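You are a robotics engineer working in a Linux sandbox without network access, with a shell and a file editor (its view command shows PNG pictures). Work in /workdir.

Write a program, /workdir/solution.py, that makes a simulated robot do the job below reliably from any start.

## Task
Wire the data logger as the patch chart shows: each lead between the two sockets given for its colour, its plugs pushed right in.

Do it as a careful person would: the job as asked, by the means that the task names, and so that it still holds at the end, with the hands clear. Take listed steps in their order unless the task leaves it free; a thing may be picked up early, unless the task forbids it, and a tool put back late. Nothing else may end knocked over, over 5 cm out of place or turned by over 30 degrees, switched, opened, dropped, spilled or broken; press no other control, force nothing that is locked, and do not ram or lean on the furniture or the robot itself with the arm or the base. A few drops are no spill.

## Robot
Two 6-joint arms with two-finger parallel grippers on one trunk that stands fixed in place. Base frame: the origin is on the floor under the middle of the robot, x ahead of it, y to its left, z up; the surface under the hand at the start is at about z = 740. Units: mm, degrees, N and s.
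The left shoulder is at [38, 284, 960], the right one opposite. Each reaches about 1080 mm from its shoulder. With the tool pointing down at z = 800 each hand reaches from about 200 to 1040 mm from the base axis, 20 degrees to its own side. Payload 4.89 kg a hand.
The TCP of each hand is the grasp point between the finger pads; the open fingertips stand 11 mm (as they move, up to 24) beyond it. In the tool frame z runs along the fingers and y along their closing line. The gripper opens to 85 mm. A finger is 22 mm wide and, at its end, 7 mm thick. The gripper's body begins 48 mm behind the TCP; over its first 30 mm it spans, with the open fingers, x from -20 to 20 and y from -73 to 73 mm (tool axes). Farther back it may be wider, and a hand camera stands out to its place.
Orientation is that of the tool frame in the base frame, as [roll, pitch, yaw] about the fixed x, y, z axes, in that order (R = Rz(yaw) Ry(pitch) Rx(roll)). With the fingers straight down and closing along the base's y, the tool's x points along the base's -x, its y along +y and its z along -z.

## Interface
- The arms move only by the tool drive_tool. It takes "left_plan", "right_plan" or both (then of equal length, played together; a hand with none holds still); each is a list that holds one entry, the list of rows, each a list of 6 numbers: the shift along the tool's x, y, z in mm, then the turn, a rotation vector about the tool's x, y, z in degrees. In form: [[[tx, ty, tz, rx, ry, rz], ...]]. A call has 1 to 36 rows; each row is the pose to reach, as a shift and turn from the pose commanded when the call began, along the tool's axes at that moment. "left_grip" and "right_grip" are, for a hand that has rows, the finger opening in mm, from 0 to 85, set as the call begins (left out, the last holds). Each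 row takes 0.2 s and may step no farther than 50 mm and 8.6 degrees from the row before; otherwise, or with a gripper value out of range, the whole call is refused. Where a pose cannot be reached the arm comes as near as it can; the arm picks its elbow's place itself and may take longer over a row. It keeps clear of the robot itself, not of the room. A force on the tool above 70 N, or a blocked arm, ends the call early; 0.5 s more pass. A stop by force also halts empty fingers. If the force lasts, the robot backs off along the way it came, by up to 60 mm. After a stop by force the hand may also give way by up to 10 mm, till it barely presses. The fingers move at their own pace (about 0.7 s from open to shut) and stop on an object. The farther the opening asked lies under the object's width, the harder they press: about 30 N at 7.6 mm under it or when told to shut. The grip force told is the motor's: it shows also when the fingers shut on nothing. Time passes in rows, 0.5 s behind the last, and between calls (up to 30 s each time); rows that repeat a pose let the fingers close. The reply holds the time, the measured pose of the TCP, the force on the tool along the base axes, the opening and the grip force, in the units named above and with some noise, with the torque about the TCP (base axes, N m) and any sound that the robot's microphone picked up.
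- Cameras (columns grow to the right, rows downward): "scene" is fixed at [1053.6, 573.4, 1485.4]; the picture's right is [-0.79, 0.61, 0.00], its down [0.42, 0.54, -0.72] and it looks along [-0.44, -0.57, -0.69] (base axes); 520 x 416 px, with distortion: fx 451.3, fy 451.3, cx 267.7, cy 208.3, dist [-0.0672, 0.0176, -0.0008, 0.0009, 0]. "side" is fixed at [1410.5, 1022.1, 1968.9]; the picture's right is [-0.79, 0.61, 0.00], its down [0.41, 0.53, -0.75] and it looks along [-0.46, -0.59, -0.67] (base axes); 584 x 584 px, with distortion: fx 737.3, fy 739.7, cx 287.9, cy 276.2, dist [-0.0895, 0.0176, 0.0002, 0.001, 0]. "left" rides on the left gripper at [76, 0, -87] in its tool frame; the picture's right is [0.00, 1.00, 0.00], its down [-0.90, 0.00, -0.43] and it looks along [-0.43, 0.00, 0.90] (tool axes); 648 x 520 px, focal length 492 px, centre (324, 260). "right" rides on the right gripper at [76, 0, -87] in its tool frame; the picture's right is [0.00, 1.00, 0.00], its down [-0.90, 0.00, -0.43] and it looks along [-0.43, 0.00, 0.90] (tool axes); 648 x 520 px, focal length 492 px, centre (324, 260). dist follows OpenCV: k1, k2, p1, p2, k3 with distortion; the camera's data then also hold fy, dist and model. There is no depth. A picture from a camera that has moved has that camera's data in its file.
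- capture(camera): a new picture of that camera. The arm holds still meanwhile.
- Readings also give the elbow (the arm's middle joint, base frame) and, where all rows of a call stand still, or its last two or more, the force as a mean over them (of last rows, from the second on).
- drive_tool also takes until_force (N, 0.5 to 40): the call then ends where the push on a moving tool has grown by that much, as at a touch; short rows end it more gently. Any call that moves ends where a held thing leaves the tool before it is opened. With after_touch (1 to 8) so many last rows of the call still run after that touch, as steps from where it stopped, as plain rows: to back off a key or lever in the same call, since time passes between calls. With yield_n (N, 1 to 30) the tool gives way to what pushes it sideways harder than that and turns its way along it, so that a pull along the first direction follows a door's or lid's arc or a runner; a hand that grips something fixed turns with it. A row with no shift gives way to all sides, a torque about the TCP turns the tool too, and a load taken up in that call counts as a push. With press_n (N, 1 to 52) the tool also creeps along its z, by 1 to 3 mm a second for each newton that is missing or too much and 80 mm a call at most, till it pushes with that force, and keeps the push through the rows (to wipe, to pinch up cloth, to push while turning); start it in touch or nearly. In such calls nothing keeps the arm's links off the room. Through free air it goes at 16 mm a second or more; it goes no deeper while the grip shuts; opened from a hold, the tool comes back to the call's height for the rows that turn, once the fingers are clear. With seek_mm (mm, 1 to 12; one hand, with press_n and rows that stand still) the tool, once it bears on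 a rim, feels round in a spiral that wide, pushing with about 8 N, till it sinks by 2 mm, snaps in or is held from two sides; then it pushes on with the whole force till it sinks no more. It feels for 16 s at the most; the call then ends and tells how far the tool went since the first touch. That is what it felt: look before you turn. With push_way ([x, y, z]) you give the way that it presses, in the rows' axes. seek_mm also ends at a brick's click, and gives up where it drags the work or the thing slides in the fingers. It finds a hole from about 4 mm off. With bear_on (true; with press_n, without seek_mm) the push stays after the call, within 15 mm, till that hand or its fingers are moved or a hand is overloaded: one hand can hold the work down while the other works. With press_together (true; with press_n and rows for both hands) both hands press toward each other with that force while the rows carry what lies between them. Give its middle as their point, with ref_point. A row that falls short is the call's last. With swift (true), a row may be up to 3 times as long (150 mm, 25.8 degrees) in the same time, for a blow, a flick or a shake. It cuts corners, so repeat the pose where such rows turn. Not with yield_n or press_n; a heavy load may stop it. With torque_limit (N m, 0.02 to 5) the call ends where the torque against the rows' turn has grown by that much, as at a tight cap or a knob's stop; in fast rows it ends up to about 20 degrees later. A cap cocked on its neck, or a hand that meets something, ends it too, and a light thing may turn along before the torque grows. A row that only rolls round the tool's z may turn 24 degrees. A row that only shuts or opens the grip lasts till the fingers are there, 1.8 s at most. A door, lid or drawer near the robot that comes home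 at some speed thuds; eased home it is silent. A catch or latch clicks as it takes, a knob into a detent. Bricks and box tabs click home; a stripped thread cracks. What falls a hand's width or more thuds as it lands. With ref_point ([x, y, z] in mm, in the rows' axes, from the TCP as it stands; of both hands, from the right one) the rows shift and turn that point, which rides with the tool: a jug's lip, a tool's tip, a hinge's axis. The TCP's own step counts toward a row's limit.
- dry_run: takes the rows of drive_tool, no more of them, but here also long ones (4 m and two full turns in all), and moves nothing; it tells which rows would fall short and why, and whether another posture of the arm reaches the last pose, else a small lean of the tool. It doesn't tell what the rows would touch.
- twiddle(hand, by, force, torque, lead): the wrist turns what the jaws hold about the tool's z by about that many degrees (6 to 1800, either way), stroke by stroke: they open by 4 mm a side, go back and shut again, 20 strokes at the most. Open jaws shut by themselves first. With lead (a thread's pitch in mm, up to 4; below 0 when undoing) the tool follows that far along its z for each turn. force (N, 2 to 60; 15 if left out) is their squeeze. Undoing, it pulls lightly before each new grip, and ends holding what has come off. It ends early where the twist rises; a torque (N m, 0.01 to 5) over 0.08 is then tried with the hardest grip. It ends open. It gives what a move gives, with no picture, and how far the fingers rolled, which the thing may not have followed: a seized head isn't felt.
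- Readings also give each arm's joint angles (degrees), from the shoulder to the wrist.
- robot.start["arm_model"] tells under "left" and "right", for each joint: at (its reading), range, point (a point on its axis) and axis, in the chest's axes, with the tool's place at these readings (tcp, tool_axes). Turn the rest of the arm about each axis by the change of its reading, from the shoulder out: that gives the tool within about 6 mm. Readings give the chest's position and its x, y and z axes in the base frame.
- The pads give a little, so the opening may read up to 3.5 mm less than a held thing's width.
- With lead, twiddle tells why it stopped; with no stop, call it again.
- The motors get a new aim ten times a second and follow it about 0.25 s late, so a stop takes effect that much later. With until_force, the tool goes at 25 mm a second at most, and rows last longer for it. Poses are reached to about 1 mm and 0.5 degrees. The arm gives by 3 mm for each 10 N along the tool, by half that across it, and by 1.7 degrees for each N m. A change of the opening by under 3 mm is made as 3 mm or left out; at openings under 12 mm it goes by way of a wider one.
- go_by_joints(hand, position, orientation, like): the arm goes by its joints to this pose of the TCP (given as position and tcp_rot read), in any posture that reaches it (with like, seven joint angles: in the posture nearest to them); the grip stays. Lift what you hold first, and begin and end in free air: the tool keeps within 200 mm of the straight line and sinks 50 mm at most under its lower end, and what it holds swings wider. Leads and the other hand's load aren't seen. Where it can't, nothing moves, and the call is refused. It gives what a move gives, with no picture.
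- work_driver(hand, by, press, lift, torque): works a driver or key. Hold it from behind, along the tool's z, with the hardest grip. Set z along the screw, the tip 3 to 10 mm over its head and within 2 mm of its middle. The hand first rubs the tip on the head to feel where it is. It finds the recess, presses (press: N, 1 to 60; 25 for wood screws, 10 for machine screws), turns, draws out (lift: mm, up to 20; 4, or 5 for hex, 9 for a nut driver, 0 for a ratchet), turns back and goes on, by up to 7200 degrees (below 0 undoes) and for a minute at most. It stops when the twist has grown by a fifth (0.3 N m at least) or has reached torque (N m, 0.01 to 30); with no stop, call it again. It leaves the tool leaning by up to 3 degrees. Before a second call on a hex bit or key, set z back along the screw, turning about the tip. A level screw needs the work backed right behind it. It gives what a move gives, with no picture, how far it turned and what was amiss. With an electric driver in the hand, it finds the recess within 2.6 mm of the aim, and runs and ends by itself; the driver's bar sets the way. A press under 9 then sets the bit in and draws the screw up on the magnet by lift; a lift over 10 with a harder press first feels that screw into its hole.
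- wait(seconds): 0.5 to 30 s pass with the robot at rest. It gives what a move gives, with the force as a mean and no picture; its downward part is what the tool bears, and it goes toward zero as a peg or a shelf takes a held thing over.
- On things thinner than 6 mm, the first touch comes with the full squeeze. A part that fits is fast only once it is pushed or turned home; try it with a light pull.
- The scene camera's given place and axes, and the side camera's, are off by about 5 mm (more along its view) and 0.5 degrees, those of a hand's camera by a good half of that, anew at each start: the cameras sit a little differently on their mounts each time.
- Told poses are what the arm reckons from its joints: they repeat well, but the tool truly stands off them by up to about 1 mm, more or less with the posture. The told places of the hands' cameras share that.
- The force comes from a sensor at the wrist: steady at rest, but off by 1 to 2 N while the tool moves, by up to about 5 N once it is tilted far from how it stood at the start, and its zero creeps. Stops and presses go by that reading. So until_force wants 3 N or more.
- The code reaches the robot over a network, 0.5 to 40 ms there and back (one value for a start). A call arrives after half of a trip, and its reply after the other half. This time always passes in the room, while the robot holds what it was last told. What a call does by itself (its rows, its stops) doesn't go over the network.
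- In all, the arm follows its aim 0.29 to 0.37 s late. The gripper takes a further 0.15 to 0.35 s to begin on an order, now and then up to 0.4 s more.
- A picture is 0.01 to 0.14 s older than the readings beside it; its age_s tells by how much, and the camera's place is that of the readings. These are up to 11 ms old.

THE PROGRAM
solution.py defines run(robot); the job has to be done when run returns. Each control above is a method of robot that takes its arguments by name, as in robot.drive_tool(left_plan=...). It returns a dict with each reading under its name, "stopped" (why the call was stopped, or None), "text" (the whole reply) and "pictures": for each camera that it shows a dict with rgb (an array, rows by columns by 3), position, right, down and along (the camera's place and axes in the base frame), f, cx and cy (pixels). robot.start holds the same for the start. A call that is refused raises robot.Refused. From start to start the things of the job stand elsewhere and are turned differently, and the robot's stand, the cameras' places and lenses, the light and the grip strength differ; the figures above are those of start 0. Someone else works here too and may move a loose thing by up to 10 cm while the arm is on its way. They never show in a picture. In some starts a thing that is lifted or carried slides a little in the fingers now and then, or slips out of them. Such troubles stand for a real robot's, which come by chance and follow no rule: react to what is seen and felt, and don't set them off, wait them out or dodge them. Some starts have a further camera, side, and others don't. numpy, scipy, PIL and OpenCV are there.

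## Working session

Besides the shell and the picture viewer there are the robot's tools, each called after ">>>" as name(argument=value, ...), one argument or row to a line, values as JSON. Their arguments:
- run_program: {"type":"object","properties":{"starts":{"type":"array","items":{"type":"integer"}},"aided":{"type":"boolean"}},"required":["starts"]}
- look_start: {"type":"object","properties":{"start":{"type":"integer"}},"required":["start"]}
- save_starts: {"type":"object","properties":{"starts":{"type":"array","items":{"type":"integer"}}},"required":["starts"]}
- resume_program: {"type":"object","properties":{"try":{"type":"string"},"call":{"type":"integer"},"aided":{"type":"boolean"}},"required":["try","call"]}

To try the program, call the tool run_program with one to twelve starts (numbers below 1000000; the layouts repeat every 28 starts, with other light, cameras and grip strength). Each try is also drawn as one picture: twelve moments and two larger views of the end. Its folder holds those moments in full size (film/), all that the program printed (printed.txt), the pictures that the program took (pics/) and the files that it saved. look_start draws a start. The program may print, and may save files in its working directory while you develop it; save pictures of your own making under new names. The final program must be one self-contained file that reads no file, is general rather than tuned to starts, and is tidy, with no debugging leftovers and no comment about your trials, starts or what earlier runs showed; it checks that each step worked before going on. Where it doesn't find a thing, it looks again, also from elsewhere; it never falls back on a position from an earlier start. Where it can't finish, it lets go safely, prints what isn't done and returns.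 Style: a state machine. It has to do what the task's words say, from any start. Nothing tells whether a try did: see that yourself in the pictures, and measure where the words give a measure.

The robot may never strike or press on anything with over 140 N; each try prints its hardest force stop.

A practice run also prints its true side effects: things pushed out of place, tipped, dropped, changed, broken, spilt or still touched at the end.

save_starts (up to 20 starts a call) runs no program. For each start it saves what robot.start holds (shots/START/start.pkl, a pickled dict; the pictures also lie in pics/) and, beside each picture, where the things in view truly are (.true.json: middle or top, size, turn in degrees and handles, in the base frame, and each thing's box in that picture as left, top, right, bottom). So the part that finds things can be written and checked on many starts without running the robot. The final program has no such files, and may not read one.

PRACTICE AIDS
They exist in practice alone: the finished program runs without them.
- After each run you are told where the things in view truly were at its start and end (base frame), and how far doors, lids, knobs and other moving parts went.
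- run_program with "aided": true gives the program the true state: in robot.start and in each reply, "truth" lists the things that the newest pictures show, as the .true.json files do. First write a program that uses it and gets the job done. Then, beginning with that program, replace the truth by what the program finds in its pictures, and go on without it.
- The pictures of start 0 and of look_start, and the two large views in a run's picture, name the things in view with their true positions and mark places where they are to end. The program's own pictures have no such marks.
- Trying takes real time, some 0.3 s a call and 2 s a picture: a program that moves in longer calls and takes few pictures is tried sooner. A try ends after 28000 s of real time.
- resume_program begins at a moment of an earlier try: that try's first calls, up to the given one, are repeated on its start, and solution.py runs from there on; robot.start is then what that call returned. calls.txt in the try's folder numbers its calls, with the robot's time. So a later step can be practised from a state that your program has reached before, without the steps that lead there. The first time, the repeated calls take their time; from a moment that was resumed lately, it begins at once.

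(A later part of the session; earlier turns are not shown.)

```bash
cd /workdir && cat src/a_head.py src/g_plan.py
```

```text
"""Wires the data logger as its patch chart shows.

A hand camera finds the row of sockets and reads the chart by comparing its words with the labels on the boxes.
Then plug after plug is looked for, gripped, measured in the hand, pushed home and checked.
Lengths are in mm, angles in degrees, forces in N; vectors are in the base frame unless their name says otherwise.
"""
import itertools
from collections import Counter
from dataclasses import dataclass, field, replace
from functools import cache, cached_property

import cv2
import numpy as np
from scipy.optimize import least_squares, linear_sum_assignment
from scipy.spatial.transform import Rotation

UP = np.array([0.0, 0.0, 1.0])
BENCH_Z = 740.0

# The boxes: sockets from left to right as one faces them, the logger's channels, and the sources from the ends inward.
SOCKET_STEPS = np.cumsum([0, 42, 42, 42, 76, 42, 42, 42, 42, 42, 42, 77, 42, 42], dtype=float)
CHANNELS = range(4, 11)
SOURCES = (0, 1, 2, 3, 13, 12, 11)
SOCKET_HEIGHT, BOX_HEIGHT, BOX_DEPTH, BOX_END = 32.0, 64.0, 50.0, 34.0
RING_RADIUS, HOLE_RADIUS = 9.0, 3.5

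# The chart: a drawn lead's length, the step from one to the next, and in these units the card with its stand.
CHART_UNITS = np.array([194.0, 35.0, 0.0])
CHART_CORNERS = np.array([(-0.64, -1.85, 0.0), (1.55, 8.7, 0.0)])

# A plug, along its axis from the front of its body: the pin ahead, the square body and the dark boot behind.
PIN, PIN_RADIUS = 30.0, 3.0
BODY, BODY_HALF, BODY_ROUND = 30.0, 7.0, 3.0
BOOT_END, BOOT_RADII = 40.0, (4.5, 2.8)
CORD, CORD_RADIUS = 340.0, 2.0
HUES = {"red": 0, "orange": 24, "yellow": 52, "green": 135, "blue": 218, "purple": 274}
COLOURS = (*HUES, "grey")

# An arm: the left shoulder from the chest, the links from there to the TCP, and the girth of forearm and wrist.
SHOULDER = np.array([60.0, 420.0, 0.0])
UPPER_ARM, FOREARM, WRIST_OFFSET, WRIST_LINK, TOOL_LENGTH = 425.0, 392.2, 133.3, 99.7, 242.0
LINK_RADII = np.array([46.0, 68.0, 68.0])

# The hand: its camera's place, and the picture's right, down and way ahead as columns, in the tool's axes.
CAMERA_PLACE = np.array([76.5, 0.0, -86.8])
CAMERA_AXES = np.array([[0.0, -0.903, -0.43], [1.0, 0.0, 0.0], [0.0, -0.43, 0.903]])
CAMERA_TILT = 25.5

# The work: the last look over a plug, the pin's tip at the look before a socket, the opening that lets a plug go.
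HOVER, AIM_OUT, AIM_UP, RELEASE = 65.0, 35.0, 22.0, 21.0

# Over the bench: the empty hand on its way, and the cord's end when a lead hangs free.
TRAVEL_HEIGHT, HANG_HEIGHT = 115.0, 480.0

# Out from the boxes: how far a plug is safe from falling, how far its boot may be laid at need, the bench's edge.
SAFE_OUT, OUTMOST, BENCH_EDGE = 195.0, 275.0, 300.0

# The gap that counts as pushed right in, the gap from which a plug counts as jammed, and the tries for a lead.
HOME_GAP, JAMMED_GAP, MOST_ATTEMPTS = 0.9, 12.0, 30

# The force that beds a plug in after its snap, and the force to give up at.
FIRM_PUSH, HARDEST_PUSH = 25.0, 52.0


def fingertip(opening):
    """How far the fingertips stand beyond the TCP."""
    return float(np.interp(opening, (0, 14, 28, 45, 65, 85), (24.0, 24.0, 23.5, 22.0, 18.0, 11.0)))


# ---------------------------------------------------------------- geometry

def unit(vector):
    vector = np.asarray(vector, float)
    return vector / np.maximum(np.linalg.norm(vector, axis=-1, keepdims=True), 1e-9)


def length(vector):
    return float(np.linalg.norm(vector))


def turn(axis, degrees):
    return Rotation.from_rotvec(unit(axis) * degrees, degrees=True).as_matrix()


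def angle_between(first, second):
    """The angle between two orientations."""
    return float(np.degrees(Rotation.from_matrix(first.T @ second).magnitude()))


def heading(vector):
    return float(np.degrees(np.arctan2(vector[1], vector[0])))


def direction(degrees):
    """The level unit vector of a heading."""
    radians = np.radians(degrees)
    return np.stack([np.cos(radians), np.sin(radians), 0 * radians], axis=-1)


def wrap(degrees):
    return (degrees + 180.0) % 360.0 - 180.0


def level_axes(forward):
    """Columns: the given direction, its left and its up."""
    forward = unit(forward)
    left = unit(np.cross(UP, forward))
    return np.stack([forward, left, np.cross(forward, left)], axis=-1)


def tool_axes(forward, pitch, roll=0.0):
    """Fingers down and closing across `forward`, camera ahead; then pitched forward and rolled about `forward`."""
    axes = level_axes(forward)
    return axes @ turn([1, 0, 0], roll) @ turn([0, 1, 0], -pitch) @ np.diag([1.0, -1.0, -1.0])




# ---------------------------------------------------------------- planning

@cache
def hand_points(opening):
    """Points on the skin of the hand and its camera, in the tool's axes."""
    half, tip = opening / 2, fingertip(opening)
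    sections = np.array([(-200, 45, 45), (-80, 38, 45), (-78, 20, 65 + 0.1 * opening), (-48, 20, 58 + 0.18 * opening),
                         (tip - 54, 16, min(half + 40, 73)), (tip - 46, 14, min(half + 33, 73)),
                         (tip - 37, 11, half + 15), (tip - 8, 11, half + 12.5), (tip, 11, half + 7)])
    points = []
    for z in np.concatenate([np.arange(-200, -80, 30), np.linspace(-80, tip, 18)]):
        thick, wide = (np.interp(z, sections[:, 0], sections[:, column]) for column in (1, 2))
        points += [(x, y, z) for x in (-thick, 0, thick) for y in (-wide, -0.6 * wide, 0.6 * wide, wide)]
    camera = CAMERA_PLACE + np.array(list(itertools.product((-24, 0, 24), repeat=3))) + [0, 0, -12]
    return np.concatenate([points, camera])


@dataclass
class Workplace:
    """What the arms have to keep clear of: the bench, the boxes, the chart and the plugs that are in."""
    row: Row = None
    card: Card = None
    seated: set = field(default_factory=set)

    def taken(self, socket):
        """The place as it will be once a plug is in this socket."""
        return replace(self, seated=self.seated | {socket})

    def standing(self, gap=0.0):
        """The plugs that are in, drawn out by `gap`."""
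        return [Plug(self.row.sockets[socket] - gap * self.row.inward, level_axes(self.row.inward))
                for socket in self.seated]

    def lying(self, view, known):
        """The loose plugs in a picture."""
        middles = [view.on_level(view.project(plug.at(-BODY / 2)), self.row.bench + BODY_HALF)
                   for plug in self.standing()]
        return [plug for plug in find_plugs(view, self.row, known)
                if all(length(plug.at(-BODY / 2) - middle) > 14 for middle in middles)]

    def room(self, arm, pose):
        """How far the forearm and the wrist stay from the boxes and the chart."""
        joints = arm.posture(pose).joints
        links = np.linspace(joints[..., :-1, :], joints[..., 1:, :], 16)
        return np.min([(thing.distance(links) - LINK_RADII).min(axis=(0, -1))
                       for thing in (self.row, self.card) if thing] or [np.inf], axis=0)

    def fits(self, arm, pose, opening, socket=None, spare=5.0):
        points = pose.place(hand_points(round(opening)))
        touching = (self.row.distance(points) < 1.5) | (points[..., 2] < self.row.bench)
        if self.card:
            touching |= self.card.distance(points) < 25
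        along, out = self.row.along(points), self.row.out(points)
        for index in self.seated - {socket}:
            distance = np.hypot(along - SOCKET_STEPS[index], points[..., 2] - self.row.first[2])
            touching |= (distance < np.where(out < BODY + 2, 10.0, 5.0)) & (out < BOOT_END + 4)
        roomy = self.room(arm, pose) > (15.0 if socket is None else 0.0)
        return arm.reaches(pose, spare) & roomy & ~touching.any(axis=-1)

    def seat(self, arm, held, socket, gap=0.0, start=(PIN + AIM_OUT, AIM_UP)):
        """The axes in which the arm best brings a held plug from `start` (out, up) to within `gap` of home, or None."""
        rolls = np.arange(-20.0, 56.0, 2.0)
        axes = level_axes(self.row.inward) @ Rotation.from_euler("x", rolls[:, None], degrees=True).as_matrix()
        good, spare, room = np.ones(len(rolls), bool), np.inf, np.inf
        for out, height in ((gap, 0), (PIN + 3, 0), start):
            pose = pose_that_puts(held, self.row.sockets[socket] - out * self.row.inward + height * UP, axes)
            good &= self.fits(arm, pose, RELEASE if out == gap else 2 * BODY_HALF, socket,
                              spare=3.0 if height == 0 else -20.0)
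            spare, room = np.minimum(spare, arm.posture(pose).spare), np.minimum(room, self.room(arm, pose))
        costs = np.abs(rolls) + 0.6 * np.maximum(30 - spare, 0) + 1.5 * np.maximum(20 - room, 0)
        return axes[np.where(good, costs, np.inf).argmin()] if good.any() else None


@dataclass(frozen=True)
class Grasp:
    """Where along a lying plug the fingers pinch, how the tool stands to it, and how high the fingertips stay."""
    along: float
    pitch: float
    yaw: float = 0.0
    roll: float = 0.0
    lift: float = 1.3

    @property
    def on_body(self):
        return -BODY < self.along < 0

    @property
    def on_cord(self):
        return self.along < -BOOT_END

    @property
    def skew(self):
        return abs(wrap(2 * self.yaw) / 2)

    @property
    def opening(self):
        return (RELEASE if self.on_body else 14) + 0.36 * self.skew

    @property
    def exact(self):
        """Whether it holds the plug well enough to put it into a socket."""
        return -BODY < self.along < -17 and abs(self.yaw) <= 30 and self.roll == 0 and 15 <= self.pitch <= 40

    def pose(self, plug):
        forward, tip = direction(heading(plug.forward) + self.yaw), fingertip(self.opening)
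        axes, slope = tool_axes(forward, self.pitch, self.roll), np.tan(np.radians(self.pitch)) + 1e-6
        pinch = (min(6 / slope, 22 * np.hypot(1, slope) - 6 * slope) - 6 * slope) / 2
        position = plug.at(self.along) - pinch * forward - axes @ [-11, 0, tip]
        dip = abs(axes[2, 1]) * (self.opening / 2 + 7)
        return Pose(position + (self.lift + dip - BODY_HALF) * UP, axes)

    def held(self, plug):
        """The plug in the tool's axes, once the fingers have turned it straight."""
        axes = turn(UP, self.yaw if abs(self.yaw) < 90 else wrap(self.yaw + 180)) @ plug.axes
        return self.pose(plug).held(Plug(plug.at(self.along) - self.along * axes[:, 0], axes, plug.colour))


def all_grasps(cord):
    """Each grasp with what speaks against it, clutter aside; `cord` holds the places where the cord can be taken."""
    pitches = {30: 0.0, 22: 0.2, 15: 0.35, 40: 0.3, 50: 0.6, 8: 0.5}
    for (along, cost), pitch, yaw, roll, lift in itertools.product(
            {-21: 0.0, -25: 0.4, -12: 0.3}.items(), pitches, (0, 15, -15, 30, -30, 45, -45, 180, 155, -155),
            (0, 14), (1.3, 5.0)):
        grasp = Grasp(along, pitch, yaw, roll, lift)
        yield grasp, cost + pitches[pitch] + (grasp.skew / 32) ** 2 + roll / 12 + 1.2 * (lift > 2) + abs(yaw) // 90
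    for along, pitch, yaw in itertools.product((16, 23, *cord), (8, 20, 30), (0, 20, -20, 180)):
        grasp = Grasp(along, pitch, yaw, lift=1.3 if along > 0 else 0.2)
        yield grasp, 1.2 + max(-along, 0) / 70 + pitch / 40 + grasp.skew / 30 + abs(yaw) // 90


def trace_cord(view, plug, own, other):
    """Points on the plug's cord, 5 mm apart, as far as it can be followed. `own` and `other` are pictures of cords."""
    bends = np.array([0, 6, -6, 14, -14, 25, -25])
    paths = (plug.at(-BOOT_END) - 3 * UP)[None, None]
    ways, scores = np.array([heading(-plug.forward)]), np.zeros(1)
    for _ in range(36):
        ways = (ways[:, None] + bends).ravel()
        paths = np.repeat(paths, len(bends), axis=0)
        ends = paths[:, -1] + 5 * direction(ways)
        found = np.maximum(view.sample(own, ends), 0.6 * view.sample(other, ends)) * view.shows(ends)
        scores = (scores[:, None] - (bends / 40) ** 2).ravel() + found
        order = np.argsort(-scores)
        distinct = np.unique(np.round(np.column_stack([ends, ways / 8])[order]), axis=0, return_index=True)[1]
        best = order[np.sort(distinct)[:150]]
        paths, ways, scores = np.concatenate([paths, ends[:, None]], axis=1)[best], ways[best], scores[best]
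    lost = (np.maximum(view.sample(own, paths[0]), view.sample(other, paths[0])) < 0.25) | ~view.shows(paths[0])
    gaps = np.flatnonzero(np.convolve(lost, np.ones(4), "valid") > 3.5)
    return paths[0, :max(gaps[0], 2)] if len(gaps) else paths[0]


class Clutter:
    """What a picture shows around a lying plug: its own cord, other plugs, and cords beside or across it."""

    def __init__(self, view, plug, others=()):
        self.view, self.plug, self.others = view, plug, others
        self.scale = scale = view.focus / (view.position[2] - plug.front[2])
        disc = cv2.getStructuringElement(cv2.MORPH_ELLIPSE, (2 * round(3.5 * scale) + 1,) * 2)
        ridges = np.clip((cv2.morphologyEx(view.light, cv2.MORPH_TOPHAT, disc) - 0.06) / 0.12, 0, 1)
        self.foreign = self.thick(view.foreign(plug.colour))
        self.own = self.thick(ridges * (1 - view.vivid) if plug.colour == "grey" else view.painted(plug.colour))
        self.strand = trace_cord(view, plug, self.own, self.foreign)
        rest = np.maximum(view.vivid, 0.7 * ridges) * (1 - self.silhouette(scale))
        self.cords = np.maximum(self.thick(rest), self.foreign)

    def thick(self, image):
        """Weakens what is thinner than a cord."""
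        return cv2.blur(image, (round(2.5 * self.scale) | 1,) * 2)

    def touching(self, row):
        """The colours of the cords that cross the plug's cord."""
        seen = np.flatnonzero(self.view.sample(self.own, self.strand) > 0.5)
        strand = self.strand[:seen.max(initial=0) + 1]
        around = strand[:, None] + 3.5 * direction(np.arange(0, 360, 30))
        around = around[row.out(around) < BENCH_EDGE + 30]
        return {colour for colour in HUES if colour != self.plug.colour and len(around)
                and self.view.sample(self.thick(self.view.painted(colour)) * self.foreign, around).max() > 0.7}

    def silhouette(self, scale):
        """1 on the plug and its cord."""
        mask = np.zeros(self.view.light.shape, np.float32)
        for ends, half in (((0, -BODY), BODY_HALF - 1), ((PIN, -BOOT_END), PIN_RADIUS)):
            corners = np.array(list(itertools.product(ends, (-half, half), (-half, half))), float)
            hull = cv2.convexHull(np.round(self.view.project(self.plug.place(corners))).astype(np.int32))
            cv2.fillConvexPoly(mask, hull, 1.0)
            cv2.polylines(mask, [hull], True, 1.0, round(4 * scale) + 1)
        return cv2.polylines(mask, [np.round(self.view.project(self.strand)).astype(np.int32)], False, 1.0,
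                             round(9 * scale))

    @cached_property
    def crossings(self):
        """The places along the plug where a cord lies over it."""
        places = np.arange(-BOOT_END, PIN)
        half = np.where((places > -BODY) & (places < 0), BODY_HALF, PIN_RADIUS)
        on, beside = ([self.plug.place(np.column_stack([places, side * wide, half])) for side in sides]
                      for wide, sides in ((half - 2, (-1, 0, 1)), (half + 5, (-1, 1))))
        nearby = cv2.dilate(self.view.sample(self.cords, np.array(beside)), np.ones((1, 13), np.uint8))
        return places[(self.view.sample(self.foreign, np.array(on)).max(axis=0) > 0.7) | (nearby.min(axis=0) > 0.6)]

    @cached_property
    def handles(self):
        """For places on the cord, the plug as it would lie if the cord ran straight from there."""
        handles = {}
        for index in range(2, len(self.strand) - 2, 2):
            if self.view.sample(self.own, self.strand[index - 1:index + 2]).min() > 0.5:
                along, axes = -BOOT_END - 5 * index, level_axes(self.strand[index - 2] - self.strand[index + 2])
                handles[along] = Plug(self.strand[index] + 3 * UP - along * axes[:, 0], axes, self.plug.colour)
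        return handles

    def cord_at(self, points):
        """How surely a cord lies at each of these points."""
        unseen = 0.3 * (~self.view.shows(points) | self.view.hides(points))
        return np.maximum(self.view.sample(self.cords, points), unseen)

    def against(self, grasp, pose):
        """The cost of what the fingers would land on, or shut on besides the plug."""
        tip, half = fingertip(grasp.opening), grasp.opening / 2
        local = np.array([(x, y, tip - back) for x in np.linspace(-11, 11, 7) for back in (0, 4, 9, 16, 24)
                          for y in np.linspace(-1, 1, 15) * (half + (8 if back < 8 else 12.5))])
        points = pose.place(local)
        heights, between = points[:, 2] - self.plug.front[2] + BODY_HALF, np.abs(local[:, 1]) < half
        cords = self.cord_at(points) * np.where(heights < 4.5, 7.0, np.where(between, 3.0, 1.5)) * (heights < 20)
        crossed = np.any((self.crossings - grasp.along < 12) & (self.crossings - grasp.along > -16))
        return 9 * crossed + 12 * any(other.over(points, 1.0).any() for other in self.others) + cords.max()


@dataclass
class Pick:
    """An arm and a grasp, the plug as the grasp takes it to lie, and whether it can go straight into its socket."""
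    arm: Arm
    grasp: Grasp
    plug: Plug
    direct: bool

    @property
    def pose(self):
        return self.grasp.pose(self.plug)


def inserting_arm(place, arms, socket):
    """The first of the arms that can put a plug into this socket, or None."""
    plug = Plug(np.zeros(3), np.eye(3))
    return next((arm for arm in arms for pitch in (30, 22, 15, 40)
                 if place.seat(arm, Grasp(-21, pitch).held(plug), socket) is not None), None)


def within_reach(arms, plug):
    """Whether an arm gets its fingers round the body of a lying plug."""
    return any(arm.reaches(Grasp(-21, pitch, yaw).pose(plug))
               for arm in arms for pitch in (30, 50) for yaw in (0, 30, -30, 180))


def choose_pick(place, arms, clutter, socket, inserter, tried):
    """The best way to take a plug up, or None. Without a socket it is only to be moved."""
    @cache
    def seats(pitch, along, lift):
        return place.seat(inserter, Grasp(along, pitch, lift=lift).held(clutter.plug), socket) is not None

    if inserter is None:
        return None
    grasps, costs = zip(*all_grasps(clutter.handles))
    plugs = [clutter.handles.get(grasp.along, clutter.plug) for grasp in grasps]
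    poses = [grasp.pose(plug) for grasp, plug in zip(grasps, plugs)]
    stack = Pose(np.array([pose.position for pose in poses]), np.array([pose.axes for pose in poses]))
    options = []
    for arm in arms:
        posture = arm.posture(stack)
        for index in np.flatnonzero(arm.reaches(stack, 3.0) & (arm.side * posture.twist < 75)):
            grasp = grasps[index]
            direct = (socket is not None and arm is inserter and grasp.exact
                      and seats(grasp.pitch, grasp.along, grasp.lift))
            cost = costs[index] + 3.0 * (not direct) + 4.0 * (arm is not arms[0] and not direct)
            cost += max(15 - posture.spare[index], 0) / 10
            cost += sum(1.5 * (abs(old.along - grasp.along) < 6) + 0.5 * (old.pitch == grasp.pitch)
                        + 2.0 * (old == grasp) for old in tried)
            options.append((cost, Pick(arm, grasp, plugs[index], direct), poses[index]))
    best, least = None, np.inf
    for cost, pick, pose in sorted(options, key=lambda option: option[0]):
        if cost >= least:
            break
        cost += clutter.against(pick.grasp, pose)
        if cost < least and all(place.fits(pick.arm, step, pick.grasp.opening, spare=3.0)
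                                for step in (pose, above(pose, HOVER))):
            best, least = pick, cost
    return best


def above(pose, distance):
    """The pose drawn back, between straight up and back along the fingers."""
    return pose.shifted(distance * unit(UP - pose.axes[:, 2]))


def cord_between_fingers(plug, view, grasp):
    """Whether another lead's cord lies on the part of the plug that the fingers hold."""
    top = plug.place(np.array([(x, y, BODY_HALF) for x in np.arange(-12, 13) + grasp.along for y in np.arange(-5, 6)]))
    return np.mean(view.sample(view.foreign(plug.colour), top) > 0.8) > 0.12


class Loop:
    """The part of the bench that a lead's cord encloses once it is plugged in, or sweeps on its way there."""

    def __init__(self, row, sockets, plugs):
        ends = SOCKET_STEPS[sockets]
        swept = [*ends, *(row.along(plug.at(-BOOT_END)) for plug in plugs)]
        self.row, self.spans = row, [(min(alongs), max(alongs)) for alongs in (ends, swept)]
        self.reach = 0.95 * np.sqrt(max(CORD ** 2 - np.ptp(ends) ** 2, 0.0)) / 2
        self.fullness = np.interp(np.ptp(ends), (80, 160, 200), (2.3, 2.0, 1.6))

    def depth(self, plug):
        """About how far inside a plug lies, with room for the fingers round its body; below 0 it is outside."""
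        points, room = plug.place(np.array([(PIN, 0, 0), (0, 0, 0), (-BODY, 0, 0)])), np.array([3.0, 20.0, 20.0])
        along, out = self.row.along(points), np.maximum(self.row.out(points) - BOOT_END, 0.0)
        depths = []
        for left, right in self.spans:
            aside = along - (left + right) / 2
            share = np.linalg.norm([aside / ((right - left) / 2 + room), out / (self.reach + room)], self.fullness, 0)
            depths.append(np.hypot(aside, out) * (1 / np.maximum(share, 1e-6) - 1))
        return np.max(depths, axis=(0, -1))


def resting_places(row, alongs, outs, yaws):
    """Plugs lying at all these places, and a row (along, out, yaw) for each."""
    steps = np.array(list(itertools.product(alongs, outs, yaws)), float)
    axes = level_axes(direction(row.yaw + steps[:, 2]))
    return Plug(row.point(steps[:, :1], steps[:, 1:2] + BODY, BODY_HALF) + BODY * axes[..., 0], axes), steps.T


def stretch_costs(rests, takers):
    """How hard plugs are to reach for the takers, of whom the first is preferred."""
    poses = pose_that_puts(Grasp(-21, 22).held(Plug(np.zeros(3), np.eye(3))), rests.front, rests.axes)
    costs = [np.where(taker.reaches(poses, 15.0), np.maximum(70 - taker.posture(poses).spare, 0) / 50, np.inf)
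             for taker in takers]
    return np.min([cost + 3.0 * rank for rank, cost in enumerate(costs)], axis=0)


def clutter_costs(rests, clutter):
    """What lies where these plugs would lie, where the fingers would land, and where their cords would run."""
    def patch(xs, ys):
        return rests.place(np.array(list(itertools.product(np.arange(*xs, 3), np.arange(*ys, 3), [-4.0]))))

    costs = (3 * clutter.cord_at(patch((-34, -4), (-21, 22))).max(axis=-1)
             + 2 * clutter.cord_at(patch((-43, 31), (-6, 7))).max(axis=-1)
             + 1.5 * clutter.view.sample(clutter.foreign, patch((-90, -43), (-3, 4))).max(axis=-1))
    spine = np.array([(x, 0, 0) for x in np.arange(-BOOT_END, PIN + 1, 10)])
    for other in clutter.others:
        apart = np.linalg.norm(rests.place(spine)[:, :, None] - other.place(spine), axis=-1).min(axis=(1, 2))
        costs += np.clip(42 - apart, 0, 25) / 3
    return costs


def place_costs(row, rests, clutter, loops):
    """What speaks against these places: clutter, the bench's edge, the boxes, and `loops`, each with its weight."""
    out = row.out(rests.at(-BODY)) - BODY
    costs = clutter_costs(rests, clutter) + np.interp(out, (70, 100, 130, 190, 230), (0.5, 0, 0, 1.0, 3.0))
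    for weight, loop in loops:
        costs += weight * np.interp(loop.depth(rests), (-16, -6, 0, 60), (0, 0.15, 1, 2))
    return costs


def choose_rest(place, pick, takers, clutter, anchors, loops, need, spurned):
    """A free place near by for the picked plug, or None. `need` weighs how well the takers get it there."""
    row, plug = place.row, clutter.plug
    here = row.along(plug.at(-BODY))
    alongs = here + np.arange(-760, 761, 8)
    rests, (along, _, yaw) = resting_places(row, alongs[(alongs > -70) & (alongs < min(here + 240, 720))],
                                            range(70, 231, 16), (0, 15, -15, 35, -35, 65, -65))
    poses = pose_that_puts(pick.grasp.held(pick.plug), rests.front + UP, rests.axes)
    swing = np.abs(pick.arm.posture(poses).twist - pick.arm.posture(pick.pose).twist)
    good = place.fits(pick.arm, poses, RELEASE) & (row.out(rests.at(-BOOT_END)) < OUTMOST) & (swing < 170)
    pinch = min(pick.grasp.along, -BOOT_END)
    for anchor in anchors:
        good &= np.linalg.norm(rests.at(pinch) - anchor, axis=1) < CORD + BOOT_END + pinch - 50
    costs = need * stretch_costs(rests, takers) + place_costs(row, rests, clutter, loops)
    costs += sum(1.2 * (np.linalg.norm(rests.at(-BODY / 2) - point, axis=1) < 30) for point in spurned)
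    costs += swing / 200 + (yaw / 50) ** 2 + np.abs(along - here) / 60
    for other in (other for other in clutter.others if other.colour):
        there = row.along(other.at(-BODY))
        costs += 2.5 * ((along - there) * (here - there) < 0)
        costs += (other.colour == plug.colour) * np.maximum(np.abs(along - there) - 130, 0) / 30
    costs = np.where(good, costs, np.inf)
    return replace(rests.pick(costs.argmin()), colour=plug.colour) if np.isfinite(costs.min()) else None


def twist_cost(sockets):
    """What speaks against twisting a lead out of its bend: between sockets that are near each other it curls up."""
    return np.interp(np.ptp(SOCKET_STEPS[sockets]), (160, 240), (6.0, 1.5))


def choose_landing(row, takers, clutter, loops, sockets, side):
    """A roomy place for a dangling plug beside the first socket, which its mate takes; its cord bends to `side`."""
    first, second = SOCKET_STEPS[sockets]
    alongs, outs, yaws = first + np.arange(-256, 257, 8), (100, 115, 130, 145), (0, 30, -30)
    rests, (along, out, _) = resting_places(row, alongs, outs, yaws)
    costs = 1.5 * np.minimum(stretch_costs(rests, takers), 10) + place_costs(row, rests, clutter, loops)
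    costs += np.abs(along - second) / 300 + np.interp(np.abs(along - first), (20, 40, 70), (6.0, 1.5, 0.0))
    costs += twist_cost(sockets) * (side * (along - first) < 0)
    costs += np.maximum(np.hypot(along - first, out) - (CORD - 90), 0) / 20 + np.maximum(out - 130, 0) / 30
    for there in (row.along(other.at(-BODY)) for other in clutter.others):
        costs += 1.0 * ((along - there) * (first - there) < 0)
    roomy = np.minimum(costs, 12).reshape(len(alongs), len(outs), -1).mean(axis=2).astype(np.float32)
    return replace(rests.pick(len(yaws) * cv2.GaussianBlur(roomy, (1, 7), 0).argmin()), colour=clutter.plug.colour)


def hanging_pose(place, arm, held, point, way=0.0):
    """The pose, nose up, that lets a held plug's cord hang from a point; turned and shifted as the reach asks."""
    shift, yaw, nose = np.array(list(itertools.product(range(0, 300, 20), (-35, 0, 20, 35, 50), (25, 40, 0))), float).T
    axes = level_axes(direction(place.row.yaw + yaw)) @ Rotation.from_euler("y", -nose[:, None], True).as_matrix()
    poses = pose_that_puts(held, point + np.outer(shift, place.row.rightward) + (BOOT_END + 25) * axes[..., 0], axes)
    costs = 3 * shift + np.abs(yaw - way) + np.abs(nose - 25) + 1e4 * ~place.fits(arm, poses, 2 * BODY_HALF, spare=10)
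    return poses.pick(costs.argmin())
```

```bash
cd /workdir && cat src/h_job.py | sed -n 1,400p
```

```text
# ---------------------------------------------------------------- the job

class Job:
    """The state machine: each state is a method that returns the next one, or None at the end.

    A finished lead's loop buries the loose plugs in front of its sockets. So the leads go in the order that buries
    the fewest, and these are first laid aside. A lead that crosses another may be hooked into it, so it is lifted
    free on the way to its first socket; so is one whose second plug couldn't stay where it lies.
    """

    def __init__(self, robot):
        self.place = Workplace()
        self.arms = Arm(robot, "left", self.place), Arm(robot, "right", self.place)

        # What is known of the bench.
        self.sightings, self.wiring, self.order = [], {}, []
        self.loose, self.contacts, self.far_sockets, self.loose_fits = [], set(), set(), set()
        self.stirred = True

        # The errand at hand.
        self.plug = self.socket = self.side = self.inserter = self.clutter = self.pick = self.rest = None
        self.held = self.seat = self.row_here = self.trail = self.idle = None
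        self.hanging = self.snagged = False

        # What has been done so far, so that nothing is tried the same way for ever.
        self.attempts, self.setbacks, self.searches, self.moves_aside = (Counter() for _ in range(4))
        self.draws, self.pushes, self.pulls = (Counter() for _ in range(3))
        self.tried, self.insertions, self.spurned = [], {}, {colour: [] for colour in COLOURS}
        self.looks = self.inspections = 0

    @property
    def row(self):
        return self.place.row

    def sockets_of(self, colour):
        return sorted(socket for socket in self.wiring if self.wiring[socket] == colour)

    def empty_sockets(self, colour):
        return [socket for socket in self.sockets_of(colour) if socket not in self.place.seated]

    def loose_plugs(self, colour):
        return [plug for plug in self.loose if plug.colour == colour]

    def loop(self, colour):
        return Loop(self.row, self.sockets_of(colour), self.loose_plugs(colour))

    def loops_around(self, colour):
        """The loops that a lead's plugs keep out of, with weights: those to come before it, and those in place."""
        earlier = itertools.takewhile(lambda lead: lead != colour, self.open_leads())
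        return ([(6.0, self.loop(lead)) for lead in earlier]
                + [(0.8, self.loop(lead)) for lead in self.order if not self.empty_sockets(lead)])

    def tries(self, plug):
        """The grasps that have been tried on a plug where it lies; None for each time that there was none to try."""
        return [grasp for place, grasp in self.tried if length(place - plug.at(-BODY / 2)) < 10]

    # ------------------------------------------------------------ moving and looking

    def raised(self, pose, height):
        return pose.shifted(UP * max(self.row.bench + height - pose.position[2], 0.0))

    def doorstep(self):
        """The pose, well in front of the chart, by which an arm comes to the boxes and leaves them."""
        return Pose(self.row.point(SOCKET_STEPS[-1] - 100, 150, 280), tool_axes(self.row.inward, 10))

    def park(self, arm):
        rest = Pose(np.array([300.0, 330.0 * arm.side, 1250.0]), tool_axes([-1, 0, 0], 0))
        if self.row:
            arm.move(self.raised(arm.pose, TRAVEL_HEIGHT), self.doorstep(), rest)
        else:
            arm.move(arm.pose.shifted((rest.position - arm.pose.position) * UP), rest)

    def use(self, arm):
        """Changes to this arm; its camera's place is measured on the sockets the first time."""
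        if arm is not self.arm:
            self.park(self.arm)
            self.arm = arm
            arm.move(self.doorstep())
        if not arm.calibrated:
            sightings = []
            for along, distance, way, tilt in ((400, 280, 0, 30), (250, 260, 25, 28), (330, 170, 0, 15)):
                view = self.look_at(self.row.point(along, 20, 20), distance, way, tilt)
                sightings += [(view, rings) for rings in [measure_rings(view, self.row, 9.0)] if rings]
            if sightings:
                _, arm.mount = fit_row(sightings, self.row, arm.mount, free_row=False)
            arm.calibrated = True

    def travel(self, pose, opening):
        """Takes the empty hand to a pose, over the boxes and the cords."""
        if self.snagged:
            self.rise_clear()
        stations = self.raised(self.arm.pose, TRAVEL_HEIGHT), self.raised(pose, TRAVEL_HEIGHT), pose
        return self.arm.move(*stations, grip=opening)

    def look_at(self, target, distance, way, tilt):
        """A picture of the target from as nearly this side as the arm can reach."""
        changes = sorted(itertools.product((0, 20, -20, 40, -40, 60, -60), (0, 10, 20), (0, 40, 80, 160)),
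                         key=lambda change: abs(change[0]) / 20 + change[1] / 8 + change[2] / 20)
        for swing, lean, nearer in changes:
            aim = target + nearer * unit((self.arm.shoulder - target) * [1, 1, 0])
            pose = viewing_pose(aim, distance, self.row.yaw + way + swing, tilt + lean)
            if self.place.fits(self.arm, pose, 85):
                self.travel(pose, 85)
                break
        return self.arm.look()

    def note_plugs(self, view):
        """The loose plugs in a picture; they replace what was known of that part of the bench."""
        plugs = self.place.lying(view, self.loose)
        known = plugs + [old for old in self.loose if not in_sight(old, view, self.row)
                         and all(length(old.at(-BODY / 2) - new.at(-BODY / 2)) > 15 for new in plugs)]
        self.loose = [plug for colour in COLOURS
                      for plug in [plug for plug in known if plug.colour == colour][:len(self.empty_sockets(colour))]]
        return plugs

    def note_contacts(self, clutter):
        self.contacts |= {frozenset((clutter.plug.colour, other)) for other in clutter.touching(self.row)}

    def guarded(self, *stations, pace=10.0, force=14.0):
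        """Moves with a plug in the hand; False if its cord caught on something or the plug was lost."""
        for station in stations:
            while not self.arm.move(station, pace=pace, until_force=force):
                if "left the tool" not in self.arm.stopped or self.arm.width < 1.0:
                    return False
        return True

    def pose_at(self, gap, height=0.0):
        """The pose that holds the plug's body this far before the socket."""
        front = self.row_here.sockets[self.socket] - gap * self.row.inward + height * UP
        return pose_that_puts(self.held, front, self.seat)

    def gap(self):
        return self.row_here.out(self.arm.pose.holding(self.held).front)

    def plug_in(self, view, socket):
        """The plug that stands in a socket in this picture, or None."""
        self.row_here = row_nearby(view, self.row)
        home = Plug(self.row_here.sockets[socket], level_axes(self.row.inward), self.wiring[socket])
        plug = best_match(home, view, -np.arange(-1.0, PIN - 4), (-1.5, 0, 1.5), [0], (-30, -15, 0, 15, 30), [0], [0])
        plug = fit_plug(plug, [view], (2, 1, 0.3, 5, 1, 1))
        return plug if likeness(plug, view) > 0.4 and colour_of(plug, view) == plug.colour else None

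    # ------------------------------------------------------------ states: getting to know the bench

    def find_boxes(self):
        self.park(self.arms[1])
        for x, y, way, pitch in ((680, 380, -90, 78), (680, 250, -90, 70), (520, 380, -70, 78), (680, 450, -105, 84)):
            self.arm.move(Pose(np.array([x, y, 1060.0]), tool_axes(direction(way), pitch)), grip=85)
            view = self.arm.look()
            row = find_row(view)
            if row and len(measure_rings(view, row, 9.0)) > 5:
                self.place.row = row
                self.refine_row(view)
                return self.read_wiring
        return self.finish

    def refine_row(self, view):
        rings = measure_rings(view, self.row, 9.0)
        if rings:
            self.sightings.append((view, rings))
            self.place.row, self.arm.mount = fit_row(self.sightings, self.row, self.arm.mount)

    def read_wiring(self):
        """Reads the chart, from other sides too, until one reading is clear or several doubtful ones agree."""
        readings = Counter()
        for along, distance, way in ((310, 620, 0), (310, 520, 10), (420, 600, -10), (200, 600, 20), (380, 520, 0)):
            chart_view = self.look_at(self.row.point(along, -170, 110), distance, way, 54)
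            self.refine_row(chart_view)
            chart = find_chart(chart_view)
            if chart is None:
                continue
            views = []
            for place, reach, side, tilt in (((80, 40, 10), 280, 35, 28), ((310, 40, 10), 270, 0, 30),
                                             ((540, 40, 10), 280, -35, 28), ((330, 10, 20), 180, 0, 15)):
                views.append(self.look_at(self.row.point(*place), reach, side + way, tilt))
                self.refine_row(views[-1])
            for view in (chart_view, *views):
                view.remount(self.arm.mount)
            self.arm.calibrated, self.place.card = True, Card(chart_view, chart[0])
            labels = socket_labels(views, self.row)
            if labels is None:
                continue
            colours, clarity = read_chart(chart_view, *chart, labels)
            readings[colours] += clarity
            if readings[colours] > 0.12:
                self.wiring = dict(enumerate(colours))
                for view in views[:3]:
                    self.note_plugs(view)
                return self.survey
        return self.finish

    def survey(self):
        """Looks down on the loose leads, for their plugs and for where their cords cross."""
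        self.use(self.arms[0])
        for along in (560, 320, 80):
            if any(abs(self.row.along(plug.front) - along) < 180 for plug in self.loose) or not self.place.seated:
                view = self.look_at(self.row.point(along, 170, 0), 400, 0, 8)
                for plug in self.note_plugs(view):
                    self.note_contacts(Clutter(view, plug))
        self.far_sockets = {socket for socket in set(self.wiring) - self.place.seated
                            if inserting_arm(self.place, self.arms[:1], socket) is None}
        self.order, self.stirred = self.best_order(), False
        return self.choose

    def best_order(self):
        """The order of the leads that buries the fewest loose plugs and leaves every socket within reach."""
        def harm(first, second):
            depths = [self.loop(first).depth(plug) for plug in self.loose_plugs(second)]
            blocked = any(inserting_arm(self.place.taken(taken), self.arms, socket) is None
                          for socket in self.empty_sockets(second) for taken in self.empty_sockets(first)
                          if abs(socket - taken) == 1)
            return 30 * blocked + sum(1 + depth / 25 for depth in depths if depth > 0)

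        leads = [self.wiring[source] for source in SOURCES]
        harms = {pair: harm(*pair) for pair in itertools.permutations(leads, 2)}
        return min(itertools.permutations(leads),
                   key=lambda order: sum(harms[pair] for pair in itertools.combinations(order, 2)))

    # ------------------------------------------------------------ states: choosing the next plug

    def open_leads(self):
        """In their order, but a lead that is begun comes first, and a stubborn one waits."""
        leads = [lead for lead in self.order if self.empty_sockets(lead) and self.attempts[lead] < MOST_ATTEMPTS]
        return sorted(leads, key=lambda lead: (self.attempts[lead] // 18, len(self.empty_sockets(lead))))

    def mate(self, plug):
        return next((other for other in self.loose_plugs(plug.colour) if other is not plug), None)

    def awkward(self, plug):
        """Whether a plug is out of reach, or well inside a loop that is there or will be before its turn."""
        return (not within_reach(self.arms, plug)
                or any(loop.depth(plug) > 8 for _, loop in self.loops_around(plug.colour)))

    def onward(self, socket):
        """1 where the other socket of its lead lies to the right of this one, else -1."""
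        return 1 if socket == self.sockets_of(self.wiring[socket])[0] else -1

    def bend(self, plug, socket):
        """1 where the cord bends to the right on its way to the mate, else -1. It keeps that bend of itself."""
        mate = self.mate(plug)
        if mate is None:
            return self.onward(socket)
        return 1 if (plug.at(-BOOT_END) - mate.at(-BOOT_END)) @ (plug.axes + mate.axes)[:, 1] > 0 else -1

    def trouble(self, plug, socket):
        """What speaks against leaving the mate where it lies: it would be covered or dragged, or it is awkward."""
        mate = self.mate(plug)
        if mate is None:
            return 0.0
        here, there = (self.row.along(each.at(-BOOT_END)) for each in (plug, mate))
        target = SOCKET_STEPS[socket]
        drag = length(mate.at(-BOOT_END) - self.row.point(target, PIN + AIM_OUT + BOOT_END, 0)) - (CORD - 90)
        return 3.0 * ((target - here) * np.sign(there - here) > 15) + max(drag, 0.0) / 30 + 5.0 * self.awkward(mate)

    def crossers(self, lead):
        """The loose plugs of the untouched leads that cross this one."""
        return [plug for plug in self.loose
                if frozenset((lead, plug.colour)) in self.contacts and len(self.empty_sockets(plug.colour)) == 2]

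    def must_hang(self, plug, socket):
        """Whether the lead has to be lifted free on the way to this socket, and still can be."""
        lead = plug.colour
        return (len(self.empty_sockets(lead)) == 2 and self.draws[lead] < 3 and socket not in self.far_sockets
                and bool(self.crossers(lead) or self.trouble(plug, socket) > 2.5))

    def hanging_cost(self, plug, socket):
        """A lead lifted by the end next to a crossing takes the other one along; and its mate needs room to land."""
        side, here = self.bend(plug, socket), self.row.along(plug.at(-BOOT_END))
        hooked = any((here - self.row.along(other.at(-BOOT_END))) * side > 0 for other in self.crossers(plug.colour))
        crowd = sum(abs(self.row.along(other.front) - SOCKET_STEPS[socket] - 90 * side) < 60
                    for other in self.loose if other.colour != plug.colour)
        return 2.5 + 2.0 * hooked + 1.2 * crowd

    def best_pair(self, lead):
        """The plug of a lead that goes in next and its socket, or None."""
        def cost(pair):
            plug, socket = pair
            return ((self.hanging_cost if self.must_hang(*pair) else self.trouble)(*pair)
                    + twist_cost(self.sockets_of(lead)) * (self.bend(*pair) != self.onward(socket))
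                    + abs(SOCKET_STEPS[socket] - self.row.along(plug.front)) / 300 + 3 * (socket in self.far_sockets)
                    + 6 * self.awkward(plug) + 4 * (len(self.tries(plug)) // 3))

        return min(itertools.product(self.loose_plugs(lead), self.empty_sockets(lead)), key=cost, default=None)

    def can_be_freed(self, plug):
        """Whether a plug may be buried, since its mate can pull it out."""
        return self.mate(plug) is not None and not self.awkward(self.mate(plug))

    def in_the_way(self, lead):
        """Plugs that this lead's loop would bury, the outermost first, but for those that are hard to move."""
        def stays(plug):
            moves = self.moves_aside[lead, plug.colour]
            hard = self.tries(plug) or moves > 1 or not within_reach(self.arms, plug)
            return (depth(plug) <= 14 * moves or moves > 4 or len(self.tries(plug)) > 2
                    or hard and self.can_be_freed(plug))

        depth = self.loop(lead).depth
        return sorted((plug for plug in self.loose if plug.colour != lead and not stays(plug)), key=depth)

    def unseen(self):
        """The leads with a loose plug whose place isn't known, as long as it is worth looking for it."""
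        leads = self.open_leads()
        return [lead for lead in leads if len(self.loose_plugs(lead)) < len(self.empty_sockets(lead))
                and (self.searches[lead] < 3 or lead == leads[0] and not self.loose_plugs(lead))]

    def next_errand(self):
        """The plug to take next and its socket, which is None where it is only to be laid aside; or None."""
        lead = self.open_leads()[0]
        return next(((plug, None) for plug in self.in_the_way(lead)), None) or self.best_pair(lead)

    def can_unplug(self, socket):
        return socket not in self.far_sockets and self.pulls[socket] < 2

    def choose(self):
        if not self.open_leads() or "pop" in self.arm.heard:
            return self.inspect
        if self.stirred:
            return self.survey
        lead = self.open_leads()[0]
        for socket in self.place.seated.intersection(self.sockets_of(lead)):
            if self.setbacks[lead] > 4 and self.can_unplug(socket):
                self.socket = socket
                return self.unplug
        if self.unseen():
            return self.search
        self.plug, self.socket = self.next_errand()
        self.attempts[lead] += 0.5 if self.socket is None else 1
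        self.setbacks[lead] += self.socket is not None
        return self.study

    def search(self):
        """Looks over the bench for a lead's plugs, from its sockets outward, each time from another side."""
        self.use(self.arms[0])
        lead = self.unseen()[0]
        way, tilt = ((0, 10), (25, 22), (-25, 5), (-45, 22))[self.searches[lead] % 4]
        self.searches[lead] += 1
        known = [self.row.along(plug.front) for plug in self.loose_plugs(lead)]
        middle = np.mean(known or SOCKET_STEPS[self.sockets_of(lead)])
        for aside, out in ((0, 160), (-190, 160), (190, 160), (0, 60), (-380, 160), (380, 160), (0, 270)):
            if -130 < middle + aside < SOCKET_STEPS[-1] + 160:
                self.note_plugs(self.look_at(self.row.point(middle + aside, out, 0), 290, way, tilt))
            if len(self.loose_plugs(lead)) == len(self.empty_sockets(lead)):
                return self.choose
        self.attempts[lead] += 3 * (lead == self.open_leads()[0])
        self.setbacks[lead] += 2
        return self.choose

    def study(self):
        """Looks closely at the plug and what lies around it, and decides how to take it."""
        self.use(self.arms[0])
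        way, tilt = ((0, 5), (25, 12), (-25, 0))[self.looks % 3]
        self.looks += 1
        view = self.look_at(self.plug.at(-BOOT_END), 230, way, tilt)
        plugs = self.note_plugs(view)
        if all(length(plug.front - self.plug.front) > 10 for plug in plugs):
            self.tried.append((self.plug.at(-BODY / 2), None))
        errand = self.open_leads() and not self.unseen() and self.next_errand()
        if not errand or not any(errand[0] is plug for plug in plugs) or length(errand[0].front - self.plug.front) > 75:
            return self.choose
        self.plug, self.socket = errand

        others = list({id(plug): plug for plug in self.loose + plugs if plug is not self.plug}.values())
        self.clutter = Clutter(view, self.plug, others + self.place.standing() + self.place.standing(20.0))
        self.note_contacts(self.clutter)
        if self.socket is None:
            self.moves_aside[self.open_leads()[0], self.plug.colour] += 1
        else:
            self.hanging, self.side = self.must_hang(self.plug, self.socket), self.bend(self.plug, self.socket)
        self.inserter = self.arms[0] if self.socket is None else inserting_arm(self.place, self.arms, self.socket)
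        tried = list(filter(None, self.tries(self.plug)))
        self.pick = choose_pick(self.place, self.arms, self.clutter, self.socket, self.inserter, tried)
        self.tried.append((self.plug.at(-BODY / 2), self.pick and self.pick.grasp))
        if self.pick is None:
            return self.choose
        return self.approach if self.pick.direct else self.find_rest

    def find_rest(self):
        """Looks for a place to lay the plug, where it is out of the way or can be taken better."""
        anchors = [self.row.sockets[socket] - BOOT_END * self.row.inward
                   for socket in self.sockets_of(self.plug.colour) if socket in self.place.seated]
        aside = self.socket is None
        wishes = (anchors, self.loops_around(self.plug.colour), 1 if aside else 3 + self.setbacks[self.plug.colour],
                  self.spurned[self.plug.colour])
        takers = self.inserter, self.arms[0]
        self.rest = choose_rest(self.place, self.pick, takers, self.clutter, *wishes)
        if self.rest:
            clutter = Clutter(self.look_at(self.rest.at(-BOOT_END), 320, 0, 0), self.plug, self.clutter.others)
            self.rest = choose_rest(self.place, self.pick, takers, clutter, *wishes)
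        if self.rest is None or aside and self.row.out(self.rest.front) > SAFE_OUT and self.can_be_freed(self.plug):
            return self.choose
        self.spurned[self.plug.colour].append(self.rest.at(-BODY / 2))
        return self.approach

    # ------------------------------------------------------------ states: picking a plug up and laying it down

    def approach(self):
        """A last look from just above tells whether the plug still lies there."""
```

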